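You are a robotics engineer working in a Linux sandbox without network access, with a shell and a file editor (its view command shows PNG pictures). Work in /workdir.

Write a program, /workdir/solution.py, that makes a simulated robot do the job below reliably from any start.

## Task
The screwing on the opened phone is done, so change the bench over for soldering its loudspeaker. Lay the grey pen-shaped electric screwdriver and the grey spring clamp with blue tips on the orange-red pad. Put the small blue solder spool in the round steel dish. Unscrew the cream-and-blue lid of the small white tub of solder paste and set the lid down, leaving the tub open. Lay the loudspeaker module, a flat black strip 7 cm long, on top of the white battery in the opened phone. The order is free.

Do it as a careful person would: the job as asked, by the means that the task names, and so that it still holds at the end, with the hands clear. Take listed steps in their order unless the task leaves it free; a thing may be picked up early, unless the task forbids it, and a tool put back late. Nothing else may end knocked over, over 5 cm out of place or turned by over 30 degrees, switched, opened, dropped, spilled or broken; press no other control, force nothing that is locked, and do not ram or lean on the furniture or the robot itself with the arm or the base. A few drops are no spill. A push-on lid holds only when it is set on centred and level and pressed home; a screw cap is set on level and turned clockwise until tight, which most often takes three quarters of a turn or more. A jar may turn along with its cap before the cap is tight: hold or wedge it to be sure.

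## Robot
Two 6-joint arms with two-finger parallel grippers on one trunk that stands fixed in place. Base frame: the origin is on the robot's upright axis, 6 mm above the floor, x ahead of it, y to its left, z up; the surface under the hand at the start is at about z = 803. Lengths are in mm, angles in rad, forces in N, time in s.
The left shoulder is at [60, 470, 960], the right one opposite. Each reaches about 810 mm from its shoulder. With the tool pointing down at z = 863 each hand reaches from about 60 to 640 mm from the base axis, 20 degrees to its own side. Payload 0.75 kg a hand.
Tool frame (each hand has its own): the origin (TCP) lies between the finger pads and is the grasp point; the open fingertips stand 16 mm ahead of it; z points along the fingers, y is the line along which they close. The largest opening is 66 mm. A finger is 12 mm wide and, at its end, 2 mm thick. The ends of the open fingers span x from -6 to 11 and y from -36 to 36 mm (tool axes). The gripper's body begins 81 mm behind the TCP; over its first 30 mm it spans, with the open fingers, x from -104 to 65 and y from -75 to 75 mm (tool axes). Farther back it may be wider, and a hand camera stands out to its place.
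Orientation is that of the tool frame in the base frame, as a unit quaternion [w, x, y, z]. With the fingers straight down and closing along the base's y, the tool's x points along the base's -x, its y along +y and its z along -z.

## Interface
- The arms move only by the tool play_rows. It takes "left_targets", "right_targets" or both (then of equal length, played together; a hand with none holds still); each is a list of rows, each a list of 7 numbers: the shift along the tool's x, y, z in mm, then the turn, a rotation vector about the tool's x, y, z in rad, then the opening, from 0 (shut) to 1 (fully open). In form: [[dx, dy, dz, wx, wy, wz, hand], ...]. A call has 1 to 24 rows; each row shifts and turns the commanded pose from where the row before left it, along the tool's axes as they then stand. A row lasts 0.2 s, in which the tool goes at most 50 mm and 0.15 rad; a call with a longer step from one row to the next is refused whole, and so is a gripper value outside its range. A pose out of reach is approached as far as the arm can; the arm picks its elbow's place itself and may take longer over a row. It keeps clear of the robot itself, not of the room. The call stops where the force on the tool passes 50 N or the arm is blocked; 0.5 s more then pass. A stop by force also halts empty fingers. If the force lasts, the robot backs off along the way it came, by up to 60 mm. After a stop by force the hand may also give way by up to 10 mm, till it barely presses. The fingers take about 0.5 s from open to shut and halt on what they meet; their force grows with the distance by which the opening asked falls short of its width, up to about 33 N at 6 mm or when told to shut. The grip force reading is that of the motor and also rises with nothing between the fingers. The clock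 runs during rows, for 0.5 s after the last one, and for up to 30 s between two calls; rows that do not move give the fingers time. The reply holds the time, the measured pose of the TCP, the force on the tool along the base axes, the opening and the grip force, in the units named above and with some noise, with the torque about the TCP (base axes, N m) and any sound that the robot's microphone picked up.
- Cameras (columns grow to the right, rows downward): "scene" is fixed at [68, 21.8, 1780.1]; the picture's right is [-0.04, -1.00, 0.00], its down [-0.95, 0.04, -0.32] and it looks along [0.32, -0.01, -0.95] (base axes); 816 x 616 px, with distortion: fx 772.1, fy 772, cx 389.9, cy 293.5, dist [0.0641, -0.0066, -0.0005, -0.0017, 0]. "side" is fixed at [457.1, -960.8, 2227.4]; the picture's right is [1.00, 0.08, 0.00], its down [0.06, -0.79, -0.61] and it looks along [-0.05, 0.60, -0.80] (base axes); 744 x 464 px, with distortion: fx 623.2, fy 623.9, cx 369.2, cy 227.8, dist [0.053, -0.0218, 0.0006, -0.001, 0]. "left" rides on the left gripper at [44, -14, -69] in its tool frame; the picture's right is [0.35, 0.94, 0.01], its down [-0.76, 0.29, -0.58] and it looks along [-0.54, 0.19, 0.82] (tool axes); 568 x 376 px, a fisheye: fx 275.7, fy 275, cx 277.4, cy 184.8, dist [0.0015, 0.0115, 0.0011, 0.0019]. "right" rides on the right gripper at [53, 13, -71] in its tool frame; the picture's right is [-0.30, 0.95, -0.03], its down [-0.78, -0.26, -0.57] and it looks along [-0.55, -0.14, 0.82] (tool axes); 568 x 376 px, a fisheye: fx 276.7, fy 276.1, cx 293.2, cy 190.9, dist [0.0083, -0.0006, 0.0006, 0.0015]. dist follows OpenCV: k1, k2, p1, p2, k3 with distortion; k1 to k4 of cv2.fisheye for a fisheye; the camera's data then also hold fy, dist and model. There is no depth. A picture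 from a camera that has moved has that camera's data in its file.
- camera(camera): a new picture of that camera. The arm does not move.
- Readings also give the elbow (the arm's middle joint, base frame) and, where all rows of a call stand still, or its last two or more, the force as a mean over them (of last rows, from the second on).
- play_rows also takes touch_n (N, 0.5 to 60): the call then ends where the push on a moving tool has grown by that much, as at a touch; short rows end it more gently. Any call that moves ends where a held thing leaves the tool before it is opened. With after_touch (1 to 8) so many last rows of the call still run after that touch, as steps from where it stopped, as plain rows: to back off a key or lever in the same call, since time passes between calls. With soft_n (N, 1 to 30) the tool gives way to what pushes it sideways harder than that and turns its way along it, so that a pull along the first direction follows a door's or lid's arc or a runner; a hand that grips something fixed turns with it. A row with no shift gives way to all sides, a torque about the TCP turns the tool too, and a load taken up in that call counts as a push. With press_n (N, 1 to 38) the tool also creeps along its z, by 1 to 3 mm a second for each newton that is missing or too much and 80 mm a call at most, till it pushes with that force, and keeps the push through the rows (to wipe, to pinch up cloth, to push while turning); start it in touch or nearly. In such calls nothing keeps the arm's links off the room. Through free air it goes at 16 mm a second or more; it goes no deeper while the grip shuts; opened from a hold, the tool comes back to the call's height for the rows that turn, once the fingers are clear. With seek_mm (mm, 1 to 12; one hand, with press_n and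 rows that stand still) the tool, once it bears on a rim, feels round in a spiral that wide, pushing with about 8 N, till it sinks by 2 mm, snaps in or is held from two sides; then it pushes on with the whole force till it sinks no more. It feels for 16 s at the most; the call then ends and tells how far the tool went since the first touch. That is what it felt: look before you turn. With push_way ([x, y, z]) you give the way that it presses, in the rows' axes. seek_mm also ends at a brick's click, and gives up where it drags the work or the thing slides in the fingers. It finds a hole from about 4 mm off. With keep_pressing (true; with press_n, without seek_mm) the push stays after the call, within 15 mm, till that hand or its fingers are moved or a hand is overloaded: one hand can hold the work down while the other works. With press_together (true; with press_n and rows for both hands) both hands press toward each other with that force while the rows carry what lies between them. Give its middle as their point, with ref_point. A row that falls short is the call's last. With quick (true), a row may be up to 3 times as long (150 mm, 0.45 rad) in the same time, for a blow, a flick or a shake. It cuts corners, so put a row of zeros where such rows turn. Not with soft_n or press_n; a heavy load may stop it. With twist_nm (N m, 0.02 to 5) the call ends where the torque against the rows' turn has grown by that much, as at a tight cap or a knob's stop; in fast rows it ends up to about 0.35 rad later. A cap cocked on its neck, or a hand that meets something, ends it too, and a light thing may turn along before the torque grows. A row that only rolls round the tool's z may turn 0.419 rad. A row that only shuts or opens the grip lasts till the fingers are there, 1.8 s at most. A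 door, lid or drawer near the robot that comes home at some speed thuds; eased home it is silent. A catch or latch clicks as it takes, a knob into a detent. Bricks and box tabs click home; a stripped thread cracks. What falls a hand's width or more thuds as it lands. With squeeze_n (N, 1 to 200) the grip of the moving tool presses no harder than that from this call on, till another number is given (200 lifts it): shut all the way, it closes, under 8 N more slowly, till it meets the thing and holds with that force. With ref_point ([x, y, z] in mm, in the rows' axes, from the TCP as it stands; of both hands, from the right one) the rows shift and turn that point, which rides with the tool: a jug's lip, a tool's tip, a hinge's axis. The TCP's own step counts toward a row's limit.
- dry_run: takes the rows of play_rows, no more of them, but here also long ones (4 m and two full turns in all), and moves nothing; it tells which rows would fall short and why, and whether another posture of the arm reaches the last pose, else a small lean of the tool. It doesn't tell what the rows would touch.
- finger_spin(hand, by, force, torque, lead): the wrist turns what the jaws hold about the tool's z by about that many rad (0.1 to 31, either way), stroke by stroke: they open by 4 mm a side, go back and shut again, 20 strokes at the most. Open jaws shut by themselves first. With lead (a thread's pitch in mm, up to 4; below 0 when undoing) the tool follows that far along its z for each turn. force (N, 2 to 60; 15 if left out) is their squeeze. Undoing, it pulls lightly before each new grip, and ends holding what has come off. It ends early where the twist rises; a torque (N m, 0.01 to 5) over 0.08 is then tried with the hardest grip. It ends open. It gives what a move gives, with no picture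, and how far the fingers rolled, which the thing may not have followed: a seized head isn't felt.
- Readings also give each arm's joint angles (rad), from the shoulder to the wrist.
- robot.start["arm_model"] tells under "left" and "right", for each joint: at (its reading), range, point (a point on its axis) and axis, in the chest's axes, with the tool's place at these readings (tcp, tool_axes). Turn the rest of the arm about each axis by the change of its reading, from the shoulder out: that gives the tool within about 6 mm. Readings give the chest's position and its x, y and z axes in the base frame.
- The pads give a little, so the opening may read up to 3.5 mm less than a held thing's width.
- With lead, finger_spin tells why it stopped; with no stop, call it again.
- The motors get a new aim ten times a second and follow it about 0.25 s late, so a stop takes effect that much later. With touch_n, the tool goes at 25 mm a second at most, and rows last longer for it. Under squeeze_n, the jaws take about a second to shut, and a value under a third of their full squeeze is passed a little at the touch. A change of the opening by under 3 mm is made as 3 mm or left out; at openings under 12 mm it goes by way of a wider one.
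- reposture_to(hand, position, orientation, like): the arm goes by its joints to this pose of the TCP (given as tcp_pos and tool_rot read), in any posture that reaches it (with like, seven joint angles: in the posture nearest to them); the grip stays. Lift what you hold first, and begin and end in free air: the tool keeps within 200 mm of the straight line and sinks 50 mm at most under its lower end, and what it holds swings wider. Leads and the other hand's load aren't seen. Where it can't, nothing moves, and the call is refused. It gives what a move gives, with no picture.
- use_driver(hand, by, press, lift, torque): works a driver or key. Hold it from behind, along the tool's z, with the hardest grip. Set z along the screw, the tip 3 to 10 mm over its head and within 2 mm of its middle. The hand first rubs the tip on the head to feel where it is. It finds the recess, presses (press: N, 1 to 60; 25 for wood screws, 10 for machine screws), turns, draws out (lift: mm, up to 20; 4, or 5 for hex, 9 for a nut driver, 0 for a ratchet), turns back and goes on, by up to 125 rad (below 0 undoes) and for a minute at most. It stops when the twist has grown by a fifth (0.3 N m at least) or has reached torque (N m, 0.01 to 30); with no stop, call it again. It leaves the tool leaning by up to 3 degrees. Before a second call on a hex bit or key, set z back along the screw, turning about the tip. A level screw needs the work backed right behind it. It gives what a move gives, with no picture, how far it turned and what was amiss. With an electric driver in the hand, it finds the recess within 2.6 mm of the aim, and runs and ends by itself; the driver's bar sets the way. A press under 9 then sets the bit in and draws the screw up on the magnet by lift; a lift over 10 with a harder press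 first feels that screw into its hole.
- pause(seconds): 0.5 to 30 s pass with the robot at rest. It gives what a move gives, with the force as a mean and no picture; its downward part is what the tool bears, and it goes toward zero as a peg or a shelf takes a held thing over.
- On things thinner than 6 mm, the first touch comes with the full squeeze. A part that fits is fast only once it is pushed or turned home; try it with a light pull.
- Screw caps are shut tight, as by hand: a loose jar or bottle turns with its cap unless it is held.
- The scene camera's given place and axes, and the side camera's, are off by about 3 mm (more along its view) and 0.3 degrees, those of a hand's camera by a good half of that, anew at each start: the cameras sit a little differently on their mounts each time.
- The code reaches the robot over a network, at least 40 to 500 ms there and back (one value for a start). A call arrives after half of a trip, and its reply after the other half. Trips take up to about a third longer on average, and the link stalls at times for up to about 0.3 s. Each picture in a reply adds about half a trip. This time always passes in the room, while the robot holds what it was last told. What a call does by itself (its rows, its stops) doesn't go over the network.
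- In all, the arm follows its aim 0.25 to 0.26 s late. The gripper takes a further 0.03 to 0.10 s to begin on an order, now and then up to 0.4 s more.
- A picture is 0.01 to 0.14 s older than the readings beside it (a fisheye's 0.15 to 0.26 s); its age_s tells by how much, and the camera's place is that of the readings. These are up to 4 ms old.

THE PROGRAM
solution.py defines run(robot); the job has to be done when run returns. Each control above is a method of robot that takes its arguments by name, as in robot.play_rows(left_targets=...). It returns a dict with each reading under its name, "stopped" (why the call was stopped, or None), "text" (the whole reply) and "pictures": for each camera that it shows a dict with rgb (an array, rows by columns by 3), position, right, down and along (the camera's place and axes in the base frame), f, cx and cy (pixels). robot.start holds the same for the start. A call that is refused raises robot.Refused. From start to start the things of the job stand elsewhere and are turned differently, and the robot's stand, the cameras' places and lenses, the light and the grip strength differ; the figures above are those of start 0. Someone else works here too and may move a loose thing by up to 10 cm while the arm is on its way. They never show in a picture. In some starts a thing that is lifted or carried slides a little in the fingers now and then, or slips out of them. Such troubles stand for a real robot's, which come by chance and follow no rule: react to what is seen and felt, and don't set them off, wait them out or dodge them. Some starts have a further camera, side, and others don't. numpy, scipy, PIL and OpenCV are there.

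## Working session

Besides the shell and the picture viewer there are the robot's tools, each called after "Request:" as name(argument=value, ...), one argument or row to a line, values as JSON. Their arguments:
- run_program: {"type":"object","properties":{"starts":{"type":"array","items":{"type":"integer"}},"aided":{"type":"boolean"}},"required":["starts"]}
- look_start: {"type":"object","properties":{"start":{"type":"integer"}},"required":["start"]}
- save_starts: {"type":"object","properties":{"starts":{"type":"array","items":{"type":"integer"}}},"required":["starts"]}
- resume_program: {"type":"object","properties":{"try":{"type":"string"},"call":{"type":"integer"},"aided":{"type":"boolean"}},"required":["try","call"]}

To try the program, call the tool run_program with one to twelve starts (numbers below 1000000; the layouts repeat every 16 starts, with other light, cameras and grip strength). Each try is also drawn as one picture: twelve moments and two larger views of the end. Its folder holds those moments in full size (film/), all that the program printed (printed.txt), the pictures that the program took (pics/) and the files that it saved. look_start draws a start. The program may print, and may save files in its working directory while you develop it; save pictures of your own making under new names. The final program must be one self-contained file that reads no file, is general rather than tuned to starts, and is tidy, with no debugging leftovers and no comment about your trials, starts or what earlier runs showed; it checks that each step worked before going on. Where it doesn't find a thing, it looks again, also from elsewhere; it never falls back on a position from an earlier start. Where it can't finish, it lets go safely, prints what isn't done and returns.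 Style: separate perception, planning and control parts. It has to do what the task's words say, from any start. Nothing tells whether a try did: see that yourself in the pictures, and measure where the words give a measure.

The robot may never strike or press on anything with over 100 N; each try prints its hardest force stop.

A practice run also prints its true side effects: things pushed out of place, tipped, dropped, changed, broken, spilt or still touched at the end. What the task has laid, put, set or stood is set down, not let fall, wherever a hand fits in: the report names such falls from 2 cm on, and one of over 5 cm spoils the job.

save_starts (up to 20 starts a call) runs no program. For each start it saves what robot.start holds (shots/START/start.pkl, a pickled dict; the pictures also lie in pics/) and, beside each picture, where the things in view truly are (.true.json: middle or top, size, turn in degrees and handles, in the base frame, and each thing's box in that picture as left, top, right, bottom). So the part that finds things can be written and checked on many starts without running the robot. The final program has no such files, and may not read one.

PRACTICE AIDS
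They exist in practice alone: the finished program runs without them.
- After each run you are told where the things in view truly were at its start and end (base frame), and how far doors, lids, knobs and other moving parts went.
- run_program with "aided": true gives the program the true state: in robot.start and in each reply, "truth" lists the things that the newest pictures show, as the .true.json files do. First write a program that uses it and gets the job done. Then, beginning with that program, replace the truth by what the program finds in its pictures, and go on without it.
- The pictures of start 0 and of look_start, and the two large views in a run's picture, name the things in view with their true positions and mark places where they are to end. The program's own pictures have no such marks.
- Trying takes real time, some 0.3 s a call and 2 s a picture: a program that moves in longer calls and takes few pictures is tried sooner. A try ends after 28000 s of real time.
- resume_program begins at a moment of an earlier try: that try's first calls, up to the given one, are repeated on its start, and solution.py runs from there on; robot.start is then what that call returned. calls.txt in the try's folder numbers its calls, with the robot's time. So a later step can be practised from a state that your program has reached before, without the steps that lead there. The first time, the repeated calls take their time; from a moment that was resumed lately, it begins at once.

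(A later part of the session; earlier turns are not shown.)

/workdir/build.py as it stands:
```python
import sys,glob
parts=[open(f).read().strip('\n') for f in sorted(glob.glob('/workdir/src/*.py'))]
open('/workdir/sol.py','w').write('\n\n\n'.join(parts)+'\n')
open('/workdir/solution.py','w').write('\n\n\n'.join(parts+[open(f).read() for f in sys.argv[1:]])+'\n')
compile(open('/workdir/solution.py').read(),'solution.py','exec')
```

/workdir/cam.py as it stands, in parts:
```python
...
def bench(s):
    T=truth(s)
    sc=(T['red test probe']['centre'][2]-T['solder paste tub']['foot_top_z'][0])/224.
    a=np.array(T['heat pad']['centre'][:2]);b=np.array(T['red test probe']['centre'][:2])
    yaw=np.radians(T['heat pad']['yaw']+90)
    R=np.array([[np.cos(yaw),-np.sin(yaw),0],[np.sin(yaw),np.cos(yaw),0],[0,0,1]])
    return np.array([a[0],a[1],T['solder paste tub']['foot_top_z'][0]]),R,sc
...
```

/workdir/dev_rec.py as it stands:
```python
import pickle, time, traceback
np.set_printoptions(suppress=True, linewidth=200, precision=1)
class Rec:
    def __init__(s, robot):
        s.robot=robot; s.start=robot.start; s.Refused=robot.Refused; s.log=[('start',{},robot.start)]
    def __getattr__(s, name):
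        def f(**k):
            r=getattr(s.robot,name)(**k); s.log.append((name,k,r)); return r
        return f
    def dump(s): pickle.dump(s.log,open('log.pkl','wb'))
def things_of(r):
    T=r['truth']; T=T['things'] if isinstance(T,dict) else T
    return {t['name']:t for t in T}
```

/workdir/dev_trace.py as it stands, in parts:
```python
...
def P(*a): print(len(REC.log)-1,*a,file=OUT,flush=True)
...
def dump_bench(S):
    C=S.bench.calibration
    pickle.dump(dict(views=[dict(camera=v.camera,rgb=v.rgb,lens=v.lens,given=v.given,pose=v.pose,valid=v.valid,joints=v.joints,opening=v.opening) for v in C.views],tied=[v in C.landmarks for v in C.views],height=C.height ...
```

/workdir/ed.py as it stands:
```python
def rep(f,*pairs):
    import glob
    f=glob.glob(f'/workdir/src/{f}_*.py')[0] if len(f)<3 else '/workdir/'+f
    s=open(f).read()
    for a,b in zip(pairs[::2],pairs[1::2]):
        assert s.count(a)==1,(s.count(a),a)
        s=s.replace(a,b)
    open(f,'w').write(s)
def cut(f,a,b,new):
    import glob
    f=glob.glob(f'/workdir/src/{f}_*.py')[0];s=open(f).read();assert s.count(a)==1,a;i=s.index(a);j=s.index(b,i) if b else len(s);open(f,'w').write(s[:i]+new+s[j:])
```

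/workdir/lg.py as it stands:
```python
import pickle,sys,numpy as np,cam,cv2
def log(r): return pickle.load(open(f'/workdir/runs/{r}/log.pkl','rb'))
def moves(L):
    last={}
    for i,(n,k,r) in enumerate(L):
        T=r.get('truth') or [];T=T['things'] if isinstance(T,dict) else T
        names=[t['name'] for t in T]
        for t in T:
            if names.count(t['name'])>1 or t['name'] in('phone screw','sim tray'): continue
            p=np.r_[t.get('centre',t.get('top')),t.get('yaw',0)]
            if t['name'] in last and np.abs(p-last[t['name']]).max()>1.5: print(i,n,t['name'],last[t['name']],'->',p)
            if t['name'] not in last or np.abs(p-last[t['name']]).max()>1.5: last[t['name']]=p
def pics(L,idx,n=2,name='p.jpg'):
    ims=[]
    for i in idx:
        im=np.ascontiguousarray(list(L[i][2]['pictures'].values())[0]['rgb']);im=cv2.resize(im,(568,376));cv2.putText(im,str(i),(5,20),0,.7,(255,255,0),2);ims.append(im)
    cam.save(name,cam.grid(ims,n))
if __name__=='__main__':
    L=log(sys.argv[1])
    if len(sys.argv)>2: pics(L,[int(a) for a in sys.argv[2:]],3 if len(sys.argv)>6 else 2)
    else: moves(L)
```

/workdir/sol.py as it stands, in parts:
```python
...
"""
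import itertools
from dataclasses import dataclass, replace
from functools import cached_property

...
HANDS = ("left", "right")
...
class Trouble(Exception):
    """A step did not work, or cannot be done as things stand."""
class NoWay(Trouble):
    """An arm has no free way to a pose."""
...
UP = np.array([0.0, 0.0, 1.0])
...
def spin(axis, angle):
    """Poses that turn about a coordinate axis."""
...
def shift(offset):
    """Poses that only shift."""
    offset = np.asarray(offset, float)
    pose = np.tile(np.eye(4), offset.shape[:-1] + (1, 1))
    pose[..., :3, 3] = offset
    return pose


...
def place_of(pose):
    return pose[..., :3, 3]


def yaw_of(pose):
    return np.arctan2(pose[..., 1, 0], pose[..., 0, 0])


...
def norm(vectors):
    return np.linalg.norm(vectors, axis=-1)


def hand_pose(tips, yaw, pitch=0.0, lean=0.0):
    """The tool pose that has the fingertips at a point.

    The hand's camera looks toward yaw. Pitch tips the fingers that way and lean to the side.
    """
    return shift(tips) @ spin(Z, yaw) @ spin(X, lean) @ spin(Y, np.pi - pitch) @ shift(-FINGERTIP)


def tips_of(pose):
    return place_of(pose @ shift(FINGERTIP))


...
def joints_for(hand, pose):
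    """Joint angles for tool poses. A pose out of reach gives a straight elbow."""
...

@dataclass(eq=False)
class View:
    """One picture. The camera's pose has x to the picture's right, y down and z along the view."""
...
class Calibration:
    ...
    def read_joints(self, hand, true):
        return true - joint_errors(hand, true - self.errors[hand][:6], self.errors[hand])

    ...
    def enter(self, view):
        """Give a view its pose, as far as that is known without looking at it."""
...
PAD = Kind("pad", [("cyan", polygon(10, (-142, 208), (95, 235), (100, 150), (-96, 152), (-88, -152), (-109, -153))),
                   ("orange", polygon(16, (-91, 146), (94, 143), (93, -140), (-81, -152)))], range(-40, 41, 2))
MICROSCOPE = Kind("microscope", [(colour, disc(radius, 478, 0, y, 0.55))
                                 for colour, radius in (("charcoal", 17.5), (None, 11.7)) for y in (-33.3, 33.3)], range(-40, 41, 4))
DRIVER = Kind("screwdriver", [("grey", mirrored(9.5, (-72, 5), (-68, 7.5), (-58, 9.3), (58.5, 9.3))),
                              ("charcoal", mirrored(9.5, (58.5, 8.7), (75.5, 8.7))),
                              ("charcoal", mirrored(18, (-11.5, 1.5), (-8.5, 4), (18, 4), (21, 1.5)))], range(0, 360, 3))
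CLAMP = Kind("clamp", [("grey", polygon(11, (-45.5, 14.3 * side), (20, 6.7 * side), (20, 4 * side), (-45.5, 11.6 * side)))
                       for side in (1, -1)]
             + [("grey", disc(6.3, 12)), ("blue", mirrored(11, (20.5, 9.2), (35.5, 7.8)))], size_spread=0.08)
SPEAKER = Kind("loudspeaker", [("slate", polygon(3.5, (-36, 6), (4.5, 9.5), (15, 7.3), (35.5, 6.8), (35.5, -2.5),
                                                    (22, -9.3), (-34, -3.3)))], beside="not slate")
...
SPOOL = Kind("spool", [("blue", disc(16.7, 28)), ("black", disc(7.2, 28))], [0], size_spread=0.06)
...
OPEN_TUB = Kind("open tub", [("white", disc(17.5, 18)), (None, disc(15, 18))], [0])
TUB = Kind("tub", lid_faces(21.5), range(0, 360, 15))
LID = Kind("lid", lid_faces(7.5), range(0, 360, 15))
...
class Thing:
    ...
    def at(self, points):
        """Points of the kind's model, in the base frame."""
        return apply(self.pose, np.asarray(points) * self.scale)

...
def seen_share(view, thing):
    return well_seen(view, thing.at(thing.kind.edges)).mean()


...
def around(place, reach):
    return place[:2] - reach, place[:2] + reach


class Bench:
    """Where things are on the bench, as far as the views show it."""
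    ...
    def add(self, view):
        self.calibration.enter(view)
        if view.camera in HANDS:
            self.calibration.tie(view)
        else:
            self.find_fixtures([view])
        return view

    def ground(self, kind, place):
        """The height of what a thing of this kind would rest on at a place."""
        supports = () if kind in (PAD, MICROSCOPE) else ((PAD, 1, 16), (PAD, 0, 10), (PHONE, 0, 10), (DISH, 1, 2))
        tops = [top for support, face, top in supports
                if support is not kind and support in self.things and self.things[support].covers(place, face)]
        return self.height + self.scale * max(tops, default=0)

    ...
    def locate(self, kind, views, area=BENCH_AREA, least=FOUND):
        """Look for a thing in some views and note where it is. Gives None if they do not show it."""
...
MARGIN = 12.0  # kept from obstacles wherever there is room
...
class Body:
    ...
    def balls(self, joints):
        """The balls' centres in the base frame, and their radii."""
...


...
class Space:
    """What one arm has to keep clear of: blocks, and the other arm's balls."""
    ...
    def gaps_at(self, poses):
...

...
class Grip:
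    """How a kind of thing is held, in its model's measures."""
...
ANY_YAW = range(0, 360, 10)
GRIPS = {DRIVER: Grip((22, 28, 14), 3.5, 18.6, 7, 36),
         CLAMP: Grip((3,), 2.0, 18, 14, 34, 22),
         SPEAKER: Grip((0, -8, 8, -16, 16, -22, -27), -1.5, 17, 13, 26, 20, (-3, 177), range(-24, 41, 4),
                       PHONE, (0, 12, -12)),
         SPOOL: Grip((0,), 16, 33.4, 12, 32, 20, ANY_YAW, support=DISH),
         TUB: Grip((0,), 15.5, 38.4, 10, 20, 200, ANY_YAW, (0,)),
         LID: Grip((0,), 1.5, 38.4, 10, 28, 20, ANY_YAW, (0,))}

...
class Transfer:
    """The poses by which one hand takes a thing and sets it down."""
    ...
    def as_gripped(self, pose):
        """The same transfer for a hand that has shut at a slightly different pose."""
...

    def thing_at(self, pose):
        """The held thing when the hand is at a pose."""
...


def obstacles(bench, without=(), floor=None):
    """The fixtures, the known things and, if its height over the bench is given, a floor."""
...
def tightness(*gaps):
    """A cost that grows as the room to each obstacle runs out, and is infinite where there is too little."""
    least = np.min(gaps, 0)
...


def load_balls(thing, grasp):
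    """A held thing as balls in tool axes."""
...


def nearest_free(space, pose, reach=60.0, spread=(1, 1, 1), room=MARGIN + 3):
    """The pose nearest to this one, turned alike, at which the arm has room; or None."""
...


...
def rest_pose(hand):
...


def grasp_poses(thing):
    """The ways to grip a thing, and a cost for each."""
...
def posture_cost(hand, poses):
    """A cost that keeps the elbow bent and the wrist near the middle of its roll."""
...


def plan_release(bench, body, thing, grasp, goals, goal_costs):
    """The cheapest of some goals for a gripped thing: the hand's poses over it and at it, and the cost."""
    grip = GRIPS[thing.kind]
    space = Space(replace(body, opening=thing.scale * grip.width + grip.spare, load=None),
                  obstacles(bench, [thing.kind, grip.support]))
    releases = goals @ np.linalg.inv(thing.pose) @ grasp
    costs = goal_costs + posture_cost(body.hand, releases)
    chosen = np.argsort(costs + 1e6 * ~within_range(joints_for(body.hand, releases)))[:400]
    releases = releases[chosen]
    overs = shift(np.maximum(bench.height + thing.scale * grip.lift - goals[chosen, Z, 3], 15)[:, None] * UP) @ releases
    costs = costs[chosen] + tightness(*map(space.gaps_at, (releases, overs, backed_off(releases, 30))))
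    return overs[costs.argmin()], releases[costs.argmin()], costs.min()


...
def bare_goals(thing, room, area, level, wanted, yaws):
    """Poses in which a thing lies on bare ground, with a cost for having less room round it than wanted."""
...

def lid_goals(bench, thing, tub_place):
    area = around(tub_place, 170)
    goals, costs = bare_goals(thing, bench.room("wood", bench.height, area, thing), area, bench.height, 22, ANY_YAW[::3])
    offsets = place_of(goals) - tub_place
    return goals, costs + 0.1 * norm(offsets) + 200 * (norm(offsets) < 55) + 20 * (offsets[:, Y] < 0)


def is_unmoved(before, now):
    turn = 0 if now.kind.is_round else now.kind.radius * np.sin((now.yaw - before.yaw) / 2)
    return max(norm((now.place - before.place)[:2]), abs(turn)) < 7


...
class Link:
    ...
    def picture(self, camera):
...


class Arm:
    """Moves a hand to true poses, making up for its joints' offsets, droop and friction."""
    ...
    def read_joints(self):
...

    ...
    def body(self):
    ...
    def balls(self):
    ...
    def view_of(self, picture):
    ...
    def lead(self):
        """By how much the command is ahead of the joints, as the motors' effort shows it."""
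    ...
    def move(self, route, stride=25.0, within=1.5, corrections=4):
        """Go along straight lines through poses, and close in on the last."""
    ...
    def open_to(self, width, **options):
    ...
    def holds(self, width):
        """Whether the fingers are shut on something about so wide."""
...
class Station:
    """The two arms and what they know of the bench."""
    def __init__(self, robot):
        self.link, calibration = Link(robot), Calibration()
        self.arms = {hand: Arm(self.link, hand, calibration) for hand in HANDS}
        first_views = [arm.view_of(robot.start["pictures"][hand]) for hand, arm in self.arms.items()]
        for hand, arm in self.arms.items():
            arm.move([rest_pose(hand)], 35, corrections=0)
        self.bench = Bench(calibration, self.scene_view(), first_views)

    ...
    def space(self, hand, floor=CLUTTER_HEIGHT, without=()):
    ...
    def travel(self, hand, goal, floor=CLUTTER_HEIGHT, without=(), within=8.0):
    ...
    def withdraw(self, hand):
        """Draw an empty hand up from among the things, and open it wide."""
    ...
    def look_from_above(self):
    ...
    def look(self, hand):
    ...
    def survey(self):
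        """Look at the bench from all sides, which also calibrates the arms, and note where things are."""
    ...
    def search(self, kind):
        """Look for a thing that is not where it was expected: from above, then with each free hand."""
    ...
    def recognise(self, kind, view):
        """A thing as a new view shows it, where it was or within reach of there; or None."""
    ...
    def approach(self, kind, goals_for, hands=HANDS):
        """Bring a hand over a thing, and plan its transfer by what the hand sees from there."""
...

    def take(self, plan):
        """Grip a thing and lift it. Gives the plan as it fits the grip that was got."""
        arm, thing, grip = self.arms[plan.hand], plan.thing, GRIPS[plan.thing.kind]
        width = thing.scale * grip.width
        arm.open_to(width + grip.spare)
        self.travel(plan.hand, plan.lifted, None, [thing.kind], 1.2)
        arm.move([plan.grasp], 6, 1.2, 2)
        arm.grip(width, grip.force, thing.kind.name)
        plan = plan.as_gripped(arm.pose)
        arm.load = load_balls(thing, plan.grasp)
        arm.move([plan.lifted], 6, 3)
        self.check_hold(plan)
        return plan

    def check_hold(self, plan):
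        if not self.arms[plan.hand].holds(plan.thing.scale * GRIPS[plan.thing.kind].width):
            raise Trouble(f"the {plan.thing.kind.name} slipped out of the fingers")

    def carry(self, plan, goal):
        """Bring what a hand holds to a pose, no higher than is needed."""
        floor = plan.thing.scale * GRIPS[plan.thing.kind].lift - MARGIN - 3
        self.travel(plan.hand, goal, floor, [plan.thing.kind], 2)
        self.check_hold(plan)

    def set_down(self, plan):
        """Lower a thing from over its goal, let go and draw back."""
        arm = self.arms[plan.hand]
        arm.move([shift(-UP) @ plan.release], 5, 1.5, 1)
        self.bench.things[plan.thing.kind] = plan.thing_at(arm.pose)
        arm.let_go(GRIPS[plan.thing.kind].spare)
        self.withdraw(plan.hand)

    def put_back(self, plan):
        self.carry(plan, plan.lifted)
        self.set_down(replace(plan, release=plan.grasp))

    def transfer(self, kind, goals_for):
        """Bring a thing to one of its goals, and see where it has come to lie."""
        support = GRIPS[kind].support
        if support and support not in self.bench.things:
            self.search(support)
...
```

Request:
run_program(
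  starts=[0],
  aided=true,
)

```text
start 0: the program ran to its end; ended at 303 s after 119 calls; force stops 0; side effects: paste tub tipped; paste tub was pushed out of place; paste tub is still touched; paste tub/cap is still touched; picture: runs/009_start0/film.png
truly, at the start (base frame, mm): electric screwdriver middle [413.0, -95.0, 812.0], turned -80.0 degrees; heat pad middle [545.0, -15.0, 819.0], turned -87.0 degrees; solder spool middle [339.0, 233.0, 816.0], turned -147.0 degrees; parts dish top [338.0, 329.0, 805.0], turned -74.0 degrees; solder paste tub middle [358.0, 116.0, 812.0], turned -82.0 degrees; loudspeaker module middle [373.0, 86.0, 805.0], turned 2.0 degrees; phone battery middle [349.0, -10.0, 810.0], turned -84.0 degrees; spring clamp middle [348.0, -240.0, 810.0], turned -2.0 degrees; red test probe middle [402.0, 81.0, 1027.0], turned 107.0 degrees; flat screwdriver middle [455.0, 326.0, 829.0], turned -84.0 degrees; hex bolt middle [404.0, 212.0, 809.0], turned -78.0 degrees; microscope head middle [446.0, 92.0, 1156.0], slid to -0.0 (shut -21.0, open 21.0); phone screw middle [326.0, -103.0, 811.0], turned -84.0 degrees; phone screw middle [322.0, -63.0, 811.0], turned -84.0 degrees; tighten button middle [414.0, -92.0, 822.0], slid to -0.0 (shut 0.0, open 1.0); wire offcut middle [388.0, 242.0, 804.0], turned -103.0 degrees
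truly, at the end (base frame, mm): electric screwdriver middle [413.0, -95.0, 812.0], turned -80.0 degrees; heat pad middle [545.0, -15.0, 819.0], turned -87.0 degrees; solder spool middle [347.0, 318.0, 821.0], turned -143.0 degrees; parts dish top [341.0, 326.0, 805.0], turned -74.0 degrees; solder paste tub middle [329.0, 131.0, 844.0], turned 57.0 degrees; loudspeaker module middle [373.0, 86.0, 805.0], turned 2.0 degrees; phone battery middle [349.0, -10.0, 810.0], turned -84.0 degrees; spring clamp middle [348.0, -240.0, 810.0], turned -2.0 degrees; tub lid middle [328.0, 149.0, 869.0], turned 5.0 degrees; phone screw middle [310.0, 51.0, 811.0], turned -84.0 degrees; phone screw middle [373.0, 58.0, 811.0], turned -84.0 degrees; small circuit board middle [402.0, 155.0, 804.0], turned -33.0 degrees; plastic washer middle [382.0, 183.0, 804.0], turned -69.0 degrees; hex bolt middle [404.0, 212.0, 809.0], turned -78.0 degrees; sim tray middle [435.0, 55.0, 813.0], turned 21.0 degrees; opened phone middle [350.0, -23.0, 810.0], turned -84.0 degrees
truly, parts that move: microscope head slides from -21 (shut) to 21 (open) mm: -0 at the start, -0 to -0 on the way, -0 at the end; tighten button slides from 0 (shut) to 1 (open) mm: -0 at the start, -0 to -0 on the way, -0 at the end; loosen button slides from 0 (shut) to 1 (open) mm: -0 at the start, -0 to -0 on the way, -0 at the end; screwdriver bit turns from 0 (shut) to 360 (open) degrees: -0 at the start, -0 to -0 on the way, -0 at the end; spray trigger turns from 0 (shut) to 22 (open) degrees: -0 at the start, -0 to -0 on the way, -0 at the end; pliers arm turns from 0 (shut) to 28 (open) degrees: -0 at the start, -0 to -0 on the way, -0 at the end; sprung jaw slides from 0 (shut) to 15 (open) mm: -0 at the start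, -0 to -0 on the way, -0 at the end; clamp arm turns from 0 (shut) to 26 (open) degrees: -0 at the start, -0 to -0 on the way, -0 at the end
```

```bash
cd /workdir && sed -n '/survey/,$p' runs/009_start0/trace.txt | cut -c1-150; python3 lg.py 009_start0 | grep -v spool
```

```text
40 survey
41  move l 1 [333.5 248.7 851. ] miss [ 1.9  4.2 -0.4] 0.6 F [-7.1  6.7  2.5] w 66.1
43  add left [458.] h 803.7 [-0.2  0.3  0.1 -0.5  0.7 -0.9] 2.0s
43  locate spool ['l'] (array([331. , 244.1, 803.9]), 6, 0.972, 0.79) 0.1s
43 approach spool left cost 0 [-0.   0.  15.6] yaw 130 pitch 0 goal [336.8 329.  804.9]
46  move l 1 [330.2 243.7 850.5] miss [-0.8 -0.3  0.2] 0.2 F [ 9.7 -9.2 -5.1] w 44.1
49  move l 1 [329.9 245.4 817.6] miss [-1.1  1.3 -1.8] 0.6 F [ 0.9  0.1 -9.2] w 44.1
50  grip (np.float64(32.46770405023465), 20, 'spool') 31.5 17.1 [330.1 245.1 818.2]
52  move l 1 [329.2 245.2 847. ] miss [-0.9  0.2 -2.2] 0.4 F [ 0.2 -0.3  4.5] w 31.5
52 take 
53  move l 1 [335.2 329.5 849.2] miss [-0.6 -0.4  0. ] 0.4 F [13.4 -7.7 -4.2] w 31.5
55  add left [150.] h 803.7 [-0.1  0.1 -0.3 -0.  -0.9  0.4] 1.4s
55  locate dish ['l'] (array([336.1, 329.9, 803.8]), 0, 0.995, 0.49) 0.1s
57  move l 1 [337.3 329.7 817.9] miss [ 1.5 -0.2 -0.4] 0.3 F [0.4 1.3 9.3] w 29.3
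59  move l 1 [335.7 330.1 852.7] miss [0.1 0.4 1. ] 0.3 F [  0.3  -0.4 -10.8] w 43.3
60 set_down 
62  add left [203.] h 803.8 [-0.1  0.1 -0.  -0.  -0.4  0.1] 2.0s
62  locate spool ['l'] (array([339.1, 328.2, 805.8]), 10, 0.984, 0.93) 0.1s
62 transfer spool 
64  move l 2 [352.5 122.5 851.5] miss [ 0.1  1.6 -0.2] 0.4 F [-10.   13.8   0. ] w 66.1
66  add left [472.] h 803.7 [-0.1 -0.3  0.1 -0.   0.2  0.3] 1.7s
66  locate tub ['l'] (array([356.6, 118.1, 804.1]), 278, 0.995, 0.93) 0.3s
66 approach tub left cost 35 [-0.  -0.  15.4] yaw 70 pitch 0 goal [356.6 142.1 804.1]
66 HO [331.7 128.1 836.4] [ 102.4   38.  -150.   150. ]
70  move l 1 [356.1 119.2 838.8] miss [-0.5  1.1 -0.3] 0.3 F [ 5.  -5.3 -7.2] w 47.9
72  move l 1 [356.7 118.3 818.9] miss [ 0.   0.3 -0.6] 0.4 F [ 2.5 -2.8  4.2] w 47.9
73  grip (np.float64(38.19448858021205), 200, 'tub') 36.9 33.0 [356.3 118.9 818.9]
75  move l 1 [356.1 119.4 839. ] miss [-0.2  0.5  0.5] 0.1 F [ 0.1  0.2 -9.3] w 36.9
75 take 
77  move l 2 [329.8 136.6 847.7] miss [ 0.1 -0.8 -0.9] 0.3 F [12.3 -8.7 -6.4] w 36.9
80  move r 1 [348.4  73.6 871.2] miss [ 5.3 -4.1 -4.8] 0.9 F [-11.5 -15.5   3.2] w 52.1
84  move r 1 [337.9  99.9 856.6] miss [-0.  -0.9 -0.9] 0.4 F [-2.2 -2.6 -7.4] w 52.1
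91  move r 1 [330.6 131.6 832.4] miss [-0.3  0.1 -0.5] 0.1 F [12.4 18.5 -6.9] w 52.1
95  grip (np.float64(34.81268490383911), 200, 'tub') 33.4 32.6 [331.9 130.9 832.6]
96 rel [-0.4  2.7 15.8]
98 turned [-0.1  2.8 17.5] [ 8.2 -6.1 -7.1] [-0.2  0.3 -0.2] [ 7.7  8.7 -0.6] 36.9 33.4 -150.09606434890452
99  move l 1 [323.3 138.7 851.6] miss [-3.5 -1.6 -2.9] 0.7 F [ 10.1 -13.9 -11.9] w 36.9
99 pulled [-0.1  2.8 17.4] [  9.5 -14.3 -12.2] [ 4.5  8.6 -4.3] 36.9 33.4
101  move l 1 [328.4 135.4 849.9] miss [ 0.5 -0.1  1.7] 0.3 F [-9.3  9.2  7.2] w 36.9
108  move l 1 [327.6 134.5 850. ] miss [-0.3 -1.5  1.1] 0.3 F [10.4 -9.3 -5.3] w 44.8
109  grip (np.float64(37.79662932416818), 200, 'lid') 36.5 33.1 [327.3 134.6 850.1]
109 rel [-2.   1.7 15.1]
111 turned [ 1.3  3.  17.5] [12.7 -7.1 -9.1] [ 0.1  0.2 -0.3] [ 6.6  6.2 -4.7] 36.5 33.4 -149.8960977616723
112  move l 1 [327.5 139.  858.5] miss [ 0.2 -2.4  2.1] 0.4 F [ 10.2 -10.   -8.5] w 36.5
112 pulled [-3.5  0.4 24.1] [  9.9 -10.   -8.4] [ 5.5  7.7 -5.3] 36.5 33.4
115  move l 1 [326.1 147.7 863.3] miss [ 0.2  0.3 -1. ] 0.2 F [ 1.1 -0.1 -9. ] w 36.5
64 play_rows parts dish [338. 329. 805. -74.] -> [341. 326. 805. -74.]
73 play_rows solder paste tub [358. 116. 812. -82.] -> [358. 118. 812. -82.]
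73 play_rows tub lid [358. 116. 823. -82.] -> [358. 118. 823. -82.]
74 play_rows solder paste tub [358. 118. 812. -82.] -> [357. 119. 828. -82.]
74 play_rows tub lid [358. 118. 823. -82.] -> [357. 119. 838. -82.]
75 play_rows solder paste tub [357. 119. 828. -82.] -> [358. 118. 832. -82.]
75 play_rows tub lid [357. 119. 838. -82.] -> [358. 118. 843. -82.]
76 play_rows solder paste tub [358. 118. 832. -82.] -> [334. 128. 838. -36.]
76 play_rows tub lid [358. 118. 843. -82.] -> [336. 131. 848. -36.]
77 play_rows solder paste tub [334. 128. 838. -36.] -> [333. 131. 842.  57.]
77 play_rows tub lid [336. 131. 848. -36.] -> [331. 138. 850.  57.]
95 play_rows solder paste tub [333. 131. 842.  57.] -> [331. 130. 842.  56.]
97 play_rows tub lid [331. 138. 850.  57.] -> [328. 137. 851.  94.]
98 play_rows tub lid [328. 137. 851.  94.] -> [ 330.  137.  851. -151.]
99 play_rows solder paste tub [331. 130. 842.  56.] -> [327. 132. 844.  57.]
99 play_rows tub lid [ 330.  137.  851. -151.] -> [ 325.  140.  854. -151.]
101 play_rows solder paste tub [327. 132. 844.  57.] -> [332. 129. 843.  56.]
101 play_rows tub lid [ 325.  140.  854. -151.] -> [ 330.  137.  853. -151.]
102 play_rows solder paste tub [332. 129. 843.  56.] -> [329. 130. 843.  56.]
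102 play_rows tub lid [ 330.  137.  853. -151.] -> [ 328.  138.  853. -151.]
110 play_rows tub lid [ 328.  138.  853. -151.] -> [ 327.  139.  854. -121.]
111 play_rows solder paste tub [329. 130. 843.  56.] -> [332. 129. 844.  56.]
111 play_rows tub lid [ 327.  139.  854. -121.] -> [330. 138. 856.   5.]
112 play_rows solder paste tub [332. 129. 844.  56.] -> [329. 131. 844.  57.]
112 play_rows tub lid [330. 138. 856.   5.] -> [329. 140. 864.   5.]
114 play_rows tub lid [329. 140. 864.   5.] -> [326. 150. 867.   5.]
115 play_rows tub lid [326. 150. 867.   5.] -> [328. 149. 869.   5.]
```

```bash
cd /workdir; grep camera runs/009_start0/calls.txt | tail -12 | cut -c1-60; python3 - <<'EOF'
from lg import *
L=log('009_start0');I=[i for i,(n,k,r) in enumerate(L) if n=='camera' and i>80];pics(L,I,3)
EOF
```

```text
55 162.6 s camera
62 177.1 s camera
66 190.0 s camera
86 239.2 s camera
93 251.3 s camera
94 251.9 s camera
96 254.1 s camera
100 264.5 s camera
113 295.4 s camera
117 301.2 s camera
118 301.8 s camera
119 302.3 s camera
```

View /workdir/v/p.jpg

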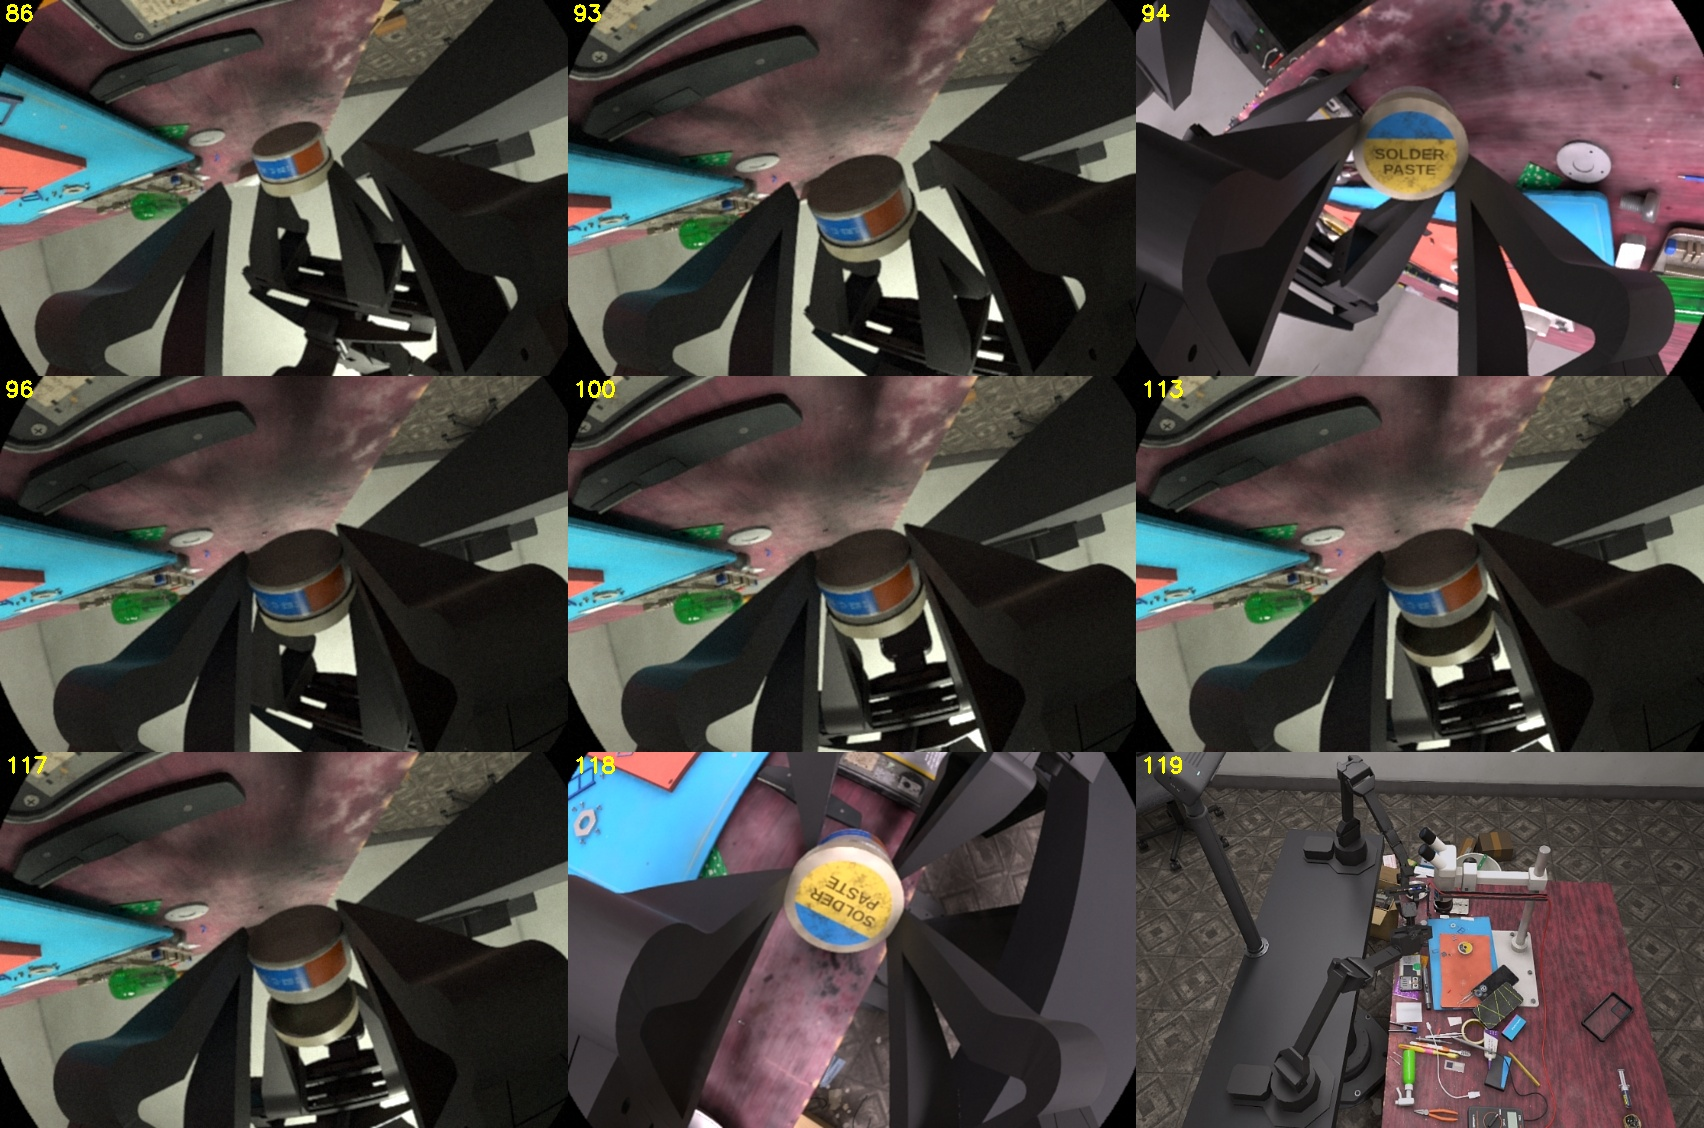

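```bash
cd /workdir && export OMP_NUM_THREADS=1 OPENBLAS_NUM_THREADS=1 && python3 - <<'EOF'
from ed import *
cut('f','def lid_goals(','def is_unmoved','''def lid_goals(bench, lid, keep_off=()):
    """Bare places on the bench, near the lid but away from some places and to their left."""
    area = around(lid.place, 170)
    room = bench.room("wood", bench.height, area, lid)
    goals, costs = bare_goals(lid, room, area, bench.height, 18, ANY_YAW[::3])
    for place in keep_off:
        offsets = (place_of(goals) - place)[:, :2]
        costs += 8 * np.maximum(58 - norm(offsets), 0) + 20 * (offsets[:, Y] < 0)
    return goals, costs + 0.1 * norm(place_of(goals) - lid.place)


''')
cut('f','@dataclass\nclass Handover',None,'''HOLDING_YAW = -np.pi / 2  # at which the left hand's fingers stand between those of the right


@dataclass
class Handover:
    """How the tub is held aslant in the air: its body by the right hand, its lid by the left."""
    frame: np.ndarray  # at the tub's foot, z along its axis, x the way the right fingers point
    scale: float
    stroke: tuple = None  # the yaws in that frame between which the left hand has room to turn

    def lid_pose(self, yaw=HOLDING_YAW, rise=0.0):
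        return self.frame @ spin(Z, yaw) @ hand_pose(np.multiply.outer(self.scale * GRIPS[TUB].height + rise, UP), 0)

    def body_pose(self, back=0.0):
        return self.frame @ hand_pose([5 - back, 0, 0.5], 0, np.pi / 2)

    def moved(self, before, after):
        """The same, once a hand that holds the tub has gone from one pose to another."""
        return replace(self, frame=after @ np.linalg.inv(before) @ self.frame)


def plan_handover(bench, bodies, tub):
    """A pose of the tub at which both arms have room, and the left hand most room to turn."""
    blocks = obstacles(bench, [TUB], floor=2)
    left, right = (Space(replace(body, opening=52, load=None), blocks) for body in bodies)
    pad, yaws = bench.things[PAD], HOLDING_YAW + np.radians(np.arange(-150, 151, 15))
    options = np.array(list(itertools.product((-205, -190, -175), range(130, 300, 15), np.radians(range(50, 140, 10)),
                                              np.radians((26, 32, 38)))))
    places = pad.at(options[:, :3] * [1, 1, 0]) + 33 * UP
    frames = shift(places) @ spin(Z, pad.yaw + options[:, 2]) @ spin(Y, options[:, 3])
    trial = Handover(frames, tub.scale)
    costs = (tightness(*(right.gaps_at(trial.body_pose(back)) for back in (-6, 20, 45)))
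             + posture_cost("right", trial.body_pose()) + 0.06 * norm(places - tub.place) + 12 * options[:, 3]
             + 40 * np.maximum(0.6 - joints_for("right", trial.body_pose())[:, 4], 0))
    plans = []
    for index in np.argsort(costs)[:min(90, np.isfinite(costs).sum())]:
        trial = Handover(frames[index], tub.scale)
        centres, radii = right.body.balls(joints_for("right", trial.body_pose()))
        apart = norm(centres - places[index]) > 65
        left.other = centres[apart], radii[apart]
        gaps = np.minimum(*(left.gaps_at(trial.lid_pose(yaws, rise)) for rise in (0, 18)))
        for steps in range(3, 11):
            for first in range(10 - steps, 11):
                cost = costs[index] + tightness(*gaps[first:first + steps + 1]) + 90 / steps
                plans.append((float(cost), replace(trial, stroke=(yaws[first], yaws[first + steps]))))
    cost, plan = min(plans, key=lambda each: each[0], default=(np.inf, None))
    if not np.isfinite(cost):
        raise Trouble("the hands have no room to open the tub")
    return plan


def plan_lid(bench, bodies, tub_plan, handover):
    """Where and how the left hand sets the lid down while the right holds the tub."""
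    lid = replace(tub_plan.thing, kind=LID)
    grasp = grasp_poses(lid)[0][0]
    goals = lid_goals(bench, lid, [tub_plan.thing_at(tub_plan.release).place, place_of(handover.frame)])
    holder = bodies[1].balls(joints_for("right", handover.body_pose()))
    over, release, cost = plan_release(bench, bodies[0], lid, grasp, *goals, holder)
    plan = Transfer("left", lid, over, grasp, over, over, release, cost)
    return replace(plan, thing=plan.thing_at(release), grasp=release)
''')
rep('f','grasp, goals, goal_costs):\n    """The cheapest of','grasp, goals, goal_costs, other=None):\n    """The cheapest of','obstacles(bench, [thing.kind, grip.support]))','obstacles(bench, [thing.kind, grip.support]), other)',
'''         LID: Grip((0,), 1.5, 38.4, 10, 28,''','''         OPEN_TUB: Grip((0,), 10, 35, 10, 20, 20, ANY_YAW, (0,)),
         LID: Grip((0,), 1.5, 38.4, 10, 20,''')
cut('h','    def take(self, plan):',None,'''    def take(self, plan):
        """Grip a thing and lift it. Gives the plan as it fits the grip that was got."""
        arm, thing, grip = self.arms[plan.hand], plan.thing, GRIPS[plan.thing.kind]
        arm.open_to(plan.width + grip.spare)
        self.travel(plan.hand, plan.lifted, None, [thing.kind], 1.5)
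        self.placed.discard(thing.kind)
        arm.move([plan.grasp], 6, 1.5, 2)
        arm.grip(plan.width, grip.force, thing.kind.name)
        plan = self.note_hold(plan.as_gripped(arm.pose))
        arm.move([plan.lifted], 6, 3)
        self.check_hold(plan)
        return plan

    def note_hold(self, plan):
        self.carried[plan.hand] = plan
        self.arms[plan.hand].load = load_balls(plan.thing, plan.grasp)
        return plan

    def check_hold(self, plan):
        if not self.arms[plan.hand].holds(plan.width):
            raise Trouble(f"the {plan.thing.kind.name} slipped out of the fingers")

    def carry(self, plan, goal):
        """Bring what a hand holds to a pose, no higher than is needed."""
        floor = plan.thing.scale * GRIPS[plan.thing.kind].lift - MARGIN - 3
        self.travel(plan.hand, goal, floor, [plan.thing.kind], 2)
        self.check_hold(plan)

    def set_down(self, plan):
        """Lower a thing from over its goal, let go and draw back."""
        arm = self.arms[plan.hand]
        arm.move([shift(-UP) @ plan.release], 5, 1.5, 1)
        self.check_hold(plan)
        self.let_go(plan.hand)
        self.placed.add(plan.thing.kind)
        self.withdraw(plan.hand)

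    def let_go(self, hand):
        plan = self.carried.pop(hand)
        self.bench.things[plan.thing.kind] = plan.thing_at(self.arms[hand].pose)
        self.arms[hand].let_go(GRIPS[plan.thing.kind].spare)

    def check_support(self, plan):
        """Make sure from over the goal that what the thing is to rest on is still there."""
        expected = self.bench.things[GRIPS[plan.thing.kind].support]
        view = self.look(plan.hand)
        seen = self.recognise(expected.kind, view)
        if not (is_unmoved(expected, seen) if seen else seen_share(view, expected) < 0.7):
            self.free(plan.hand)
            self.search(expected.kind)
            raise Trouble(f"the {expected.kind.name} is not where it was")

    def transfer(self, kind, goals_for):
        """Bring a thing to one of its goals, and see where it has come to lie."""
        support = GRIPS[kind].support
        if support and support not in self.bench.things:
            self.search(support)
        plan = self.take(self.approach(kind, goals_for))
        self.carry(plan, plan.over)
        if support:
            self.check_support(plan)
        self.set_down(plan)
        if not self.recognise(kind, self.look(plan.hand)):
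            self.search(kind)

    def free(self, hand):
        """Put back what a hand still holds, or else lower it where it is, and draw the hand up."""
        arm, plan = self.arms[hand], self.carried.get(hand)
        if plan and arm.holds(plan.width):
            with suppress(Trouble):
                self.carry(plan, plan.lifted)
                self.set_down(replace(plan, release=plan.grasp))
        if plan and arm.holds(plan.width):
            place = plan.thing_at(arm.pose).place
            with suppress(Trouble):
                arm.move([shift((self.bench.ground(plan.thing.kind, place) - place[Z]) * UP) @ arm.pose], 4, corrections=0)
        if hand in self.carried:
            self.let_go(hand)
        elif arm.order == 0:
            arm.let_go(8)
        self.withdraw(hand)

    def review(self):
        """With both hands clear, see whether things still lie where they were left."""
        view = self.look_from_above()
        for kind, thing in list(self.bench.things.items()):
            if kind not in (PAD, MICROSCOPE) and seen_share(view, thing) > 0.9:
                if not self.bench.locate(kind, [view], around(thing.place, 14), 0.25):
                    with suppress(Trouble):
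                        self.search(kind)
''')
rep('h','''        self.bench = Bench(''','''        self.carried = {}  # by hand, the transfer that it is in the middle of
        self.placed = set()  # the kinds that were last set down by hand
        self.bench = Bench(''')
rep('a','import itertools\n','import itertools\nfrom contextlib import suppress\n')
EOF
cat > src/i_job.py <<'EOF'
# =============================================================================
# The job
# =============================================================================

THREAD_LEAD = 0.4  # mm for each rad
LID_CLEAR = 14.0  # so far along the tub's axis a lid or the fingers are clear of its rim
MOST_TURNS = 4
ROUNDS, ATTEMPTS = 2, 3


class TubOpener:
    """Opens the tub in the air, because on the bench there is no room for a second hand to hold it."""

    def __init__(self, station):
        self.station, (self.left, self.right) = station, station.arms.values()
        self.plan = station.approach(TUB, tub_goals, ["left"])
        bodies = [self.left.body, self.right.body]
        self.handover = plan_handover(station.bench, bodies, self.plan.thing)
        self.lid_plan = plan_lid(station.bench, bodies, self.plan, self.handover)
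        self.body_width = self.plan.thing.scale * GRIPS[OPEN_TUB].width
        self.holder_pose = self.standby = None  # the right hand's, as it shut and before it came down

    @property
    def held(self):
        """The handover as it stands now that the right hand has the tub."""
        return self.handover.moved(self.holder_pose, self.right.pose)

    def run(self):
        station = self.station
        self.plan = station.take(self.plan)
        station.carry(self.plan, self.handover.lid_pose())
        self.handover = self.handover.moved(self.handover.lid_pose(), self.left.pose)
        try:
            self.hand_over()
            self.unscrew()
            self.set_lid_down()
        finally:
            self.hand_back()
        station.carry(self.plan, self.plan.over)
        station.set_down(self.plan)
        if not station.recognise(OPEN_TUB, station.look("left")):
            station.search(OPEN_TUB)

    def hand_over(self):
        """Take the tub's body in the right hand."""
        station = self.station
        self.standby = nearest_free(station.space("right"), self.handover.body_pose(70), 90)
        if self.standby is None:
            raise NoWay("the right hand has no way to the tub")
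        self.right.open_to(self.body_width + 17)
        station.travel("right", self.standby)
        station.travel("right", self.handover.body_pose(35), 2, [TUB], 2)
        station.check_hold(self.plan)
        station.bench.calibration.enter(self.right.view_of(station.link.picture("right")))
        self.right.move([self.handover.body_pose()], 5, 1.0)
        self.right.grip(self.body_width, 200, "tub")
        self.handover = self.handover.moved(self.handover.lid_pose(), self.left.pose)
        self.holder_pose = self.right.pose

    def unscrew(self):
        """Turn the lid stroke by stroke, and try it with a light pull after each, until it comes off."""
        first, last = self.handover.stroke
        yaws = np.linspace(first, last, int((last - first) / 0.1) + 2)
        for turned in np.arange(0, MOST_TURNS * 2 * np.pi, last - first):
            rises = THREAD_LEAD * (min(turned, np.pi) + yaws - first)
            self.left.let_go(7)
            self.left.move([self.held.lid_pose(first, rises[0])], 3, 1.2)
            self.left.grip(self.plan.width, 200, "lid")
            turning = self.held.moved(self.held.lid_pose(first, rises[0]), self.left.pose)
            self.left.follow(joints_for("left", turning.lid_pose(yaws, rises)[1:]))
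            seated = self.lid_height()
            self.left.move([self.left.pose @ shift(-8 * UP)], 2, corrections=0)
            if not (self.right.holds(self.body_width) and self.left.holds(self.plan.width)):
                raise Trouble("the tub slipped while its lid was turned")
            if self.lid_height() > seated + 3:
                return
            self.left.move([turning.lid_pose(last, rises[-1])], 3, corrections=0)
        raise Trouble("the lid does not come off")

    def lid_height(self):
        return (np.linalg.inv(self.held.frame) @ self.left.pose)[Z, 3]

    def set_lid_down(self):
        station, tub = self.station, self.plan.thing
        deeper = shift(tub.scale * (GRIPS[TUB].height - GRIPS[OPEN_TUB].height) * UP)
        self.plan = replace(self.plan.as_gripped(self.plan.grasp @ deeper), thing=replace(tub, kind=OPEN_TUB))
        del station.bench.things[TUB]
        station.note_hold(self.lid_plan)
        self.left.move([self.held.lid_pose(self.handover.stroke[1], LID_CLEAR)], 3, 3)
        station.carry(self.lid_plan, self.lid_plan.over)
        station.set_down(self.lid_plan)
        station.recognise(LID, station.look("left"))

    def hand_back(self):
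        """Take the tub in the left hand again, open or not, and draw the right hand away."""
        station, kind = self.station, self.plan.thing.kind
        if kind is OPEN_TUB:
            station.free("left")
        if self.holder_pose is not None and self.right.holds(self.body_width) and not self.left.holds(self.plan.width):
            self.left.open_to(self.plan.width + 12)
            if kind is OPEN_TUB:
                station.travel("left", self.held.lid_pose(rise=LID_CLEAR), 2, within=1.5)
            self.left.move([self.held.lid_pose(rise=self.handover.scale * (GRIPS[kind].height - GRIPS[TUB].height))], 4, 1.5)
            self.left.grip(self.plan.width, GRIPS[kind].force, kind.name)
        station.note_hold(self.plan)
        if self.standby is not None:
            self.right.open_to(self.body_width + 17)
            if norm(place_of(self.right.pose) - place_of(self.handover.body_pose())) < 25:
                self.right.move([self.right.pose @ shift(-35 * UP)], 6, 4)
            station.travel("right", self.standby, 2, [TUB])
            station.travel("right", rest_pose("right"), within=30)


def open_tub(station):
    """Unscrew the lid if it is still on; else stand tub and lid down properly if one of them has slipped."""
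    if not {LID, OPEN_TUB} & {*station.bench.things, *station.placed}:
        TubOpener(station).run()
    for kind, goals_for in ((OPEN_TUB, tub_goals), (LID, lid_goals)):
        if kind not in station.placed:
            station.transfer(kind, goals_for)


@dataclass
class Step:
    words: str
    do: callable
    is_done: callable


def laying(words, kind, goals_for, is_there):
    def is_done(station):
        things = station.bench.things
        return (kind in station.placed and kind in things and (GRIPS[kind].support or PAD) in things
                and is_there(station.bench, things[kind]))
    return Step(words, lambda station: station.transfer(kind, goals_for), is_done)


STEPS = (laying("put the solder spool in the dish", SPOOL, dish_goals, is_in_dish),
         laying("lay the screwdriver on the pad", DRIVER, pad_goals, is_on_pad),
         laying("lay the clamp on the pad", CLAMP, pad_goals, is_on_pad),
         Step("open the tub and set its lid down", open_tub, lambda station: {LID, OPEN_TUB} <= station.placed),
         laying("lay the loudspeaker on the battery", SPEAKER, battery_goals, is_on_battery))


def work_through(station, step):
    for _ in range(ATTEMPTS):
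        if step.is_done(station):
            return
        try:
            step.do(station)
        except Trouble as trouble:
            print(f"Trying to {step.words}: {trouble}.")
            for hand in HANDS:
                station.free(hand)


def run(robot):
    station = None
    try:
        station = Station(robot)
        station.survey()
        for _ in range(ROUNDS):
            for step in STEPS:
                work_through(station, step)
            station.review()
            if all(step.is_done(station) for step in STEPS):
                break
    except Trouble as trouble:
        print(f"Cannot go on: {trouble}.")
        for hand in HANDS if station else ():
            with suppress(Trouble):
                station.free(hand)
    undone = [step.words for step in STEPS if not (station and step.is_done(station))]
    print(f"Not done: {'; '.join(undone)}." if undone else "The bench is changed over.")
EOF
cat > dev_a.py <<'EOF'
FOL=[];_f=Arm.follow
def follow(s,way):
    a=dict(h=s.hand,i=len(REC.log),q0=s.read_joints(),l0=s.lead(),way=s.calibration.read_joints(s.hand,way),w=s.order);_f(s,way);FOL.append(dict(a,q1=s.read_joints(),l1=s.lead()))
Arm.follow=follow
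_lh=TubOpener.lid_height
def lh(s): P(' rel',tips_of(np.linalg.inv(s.held.frame)@s.left.pose),s.left.width,s.right.width);return _lh(s)
TubOpener.lid_height=lh
_ho=TubOpener.hand_over
def ho(s):
    H=s.handover;P('HO',place_of(H.frame),np.degrees([yaw_of(H.frame),np.arccos(H.frame[2,2]),*H.stroke]));_ho(s);P('holder',tips_of(np.linalg.inv(s.held.frame)@s.right.pose))
TubOpener.hand_over=ho
_si=Station.__init__;ST=[]
def si(s,r): ST.append(s);_si(s,r)
Station.__init__=si
_ti=Trouble.__init__
def ti(s,*a): P('TROUBLE',*a);_ti(s,*a)
Trouble.__init__=ti
_run=run
def run(robot):
    global REC
    REC=robot=Rec(robot)
    try: _run(robot)
    finally:
        robot.dump();pickle.dump(FOL,open('follow.pkl','wb'));dump_bench(ST[0])
EOF
cat > mk.sh <<'EOF'
cd /workdir && python3 build.py dev_rec.py dev_trace.py dev_a.py
EOF
sh mk.sh; df -h /workdir | tail -1; du -sh runs
```

```text
/dev/vda        252G  2.7G   79G   4% /
532M	runs
```

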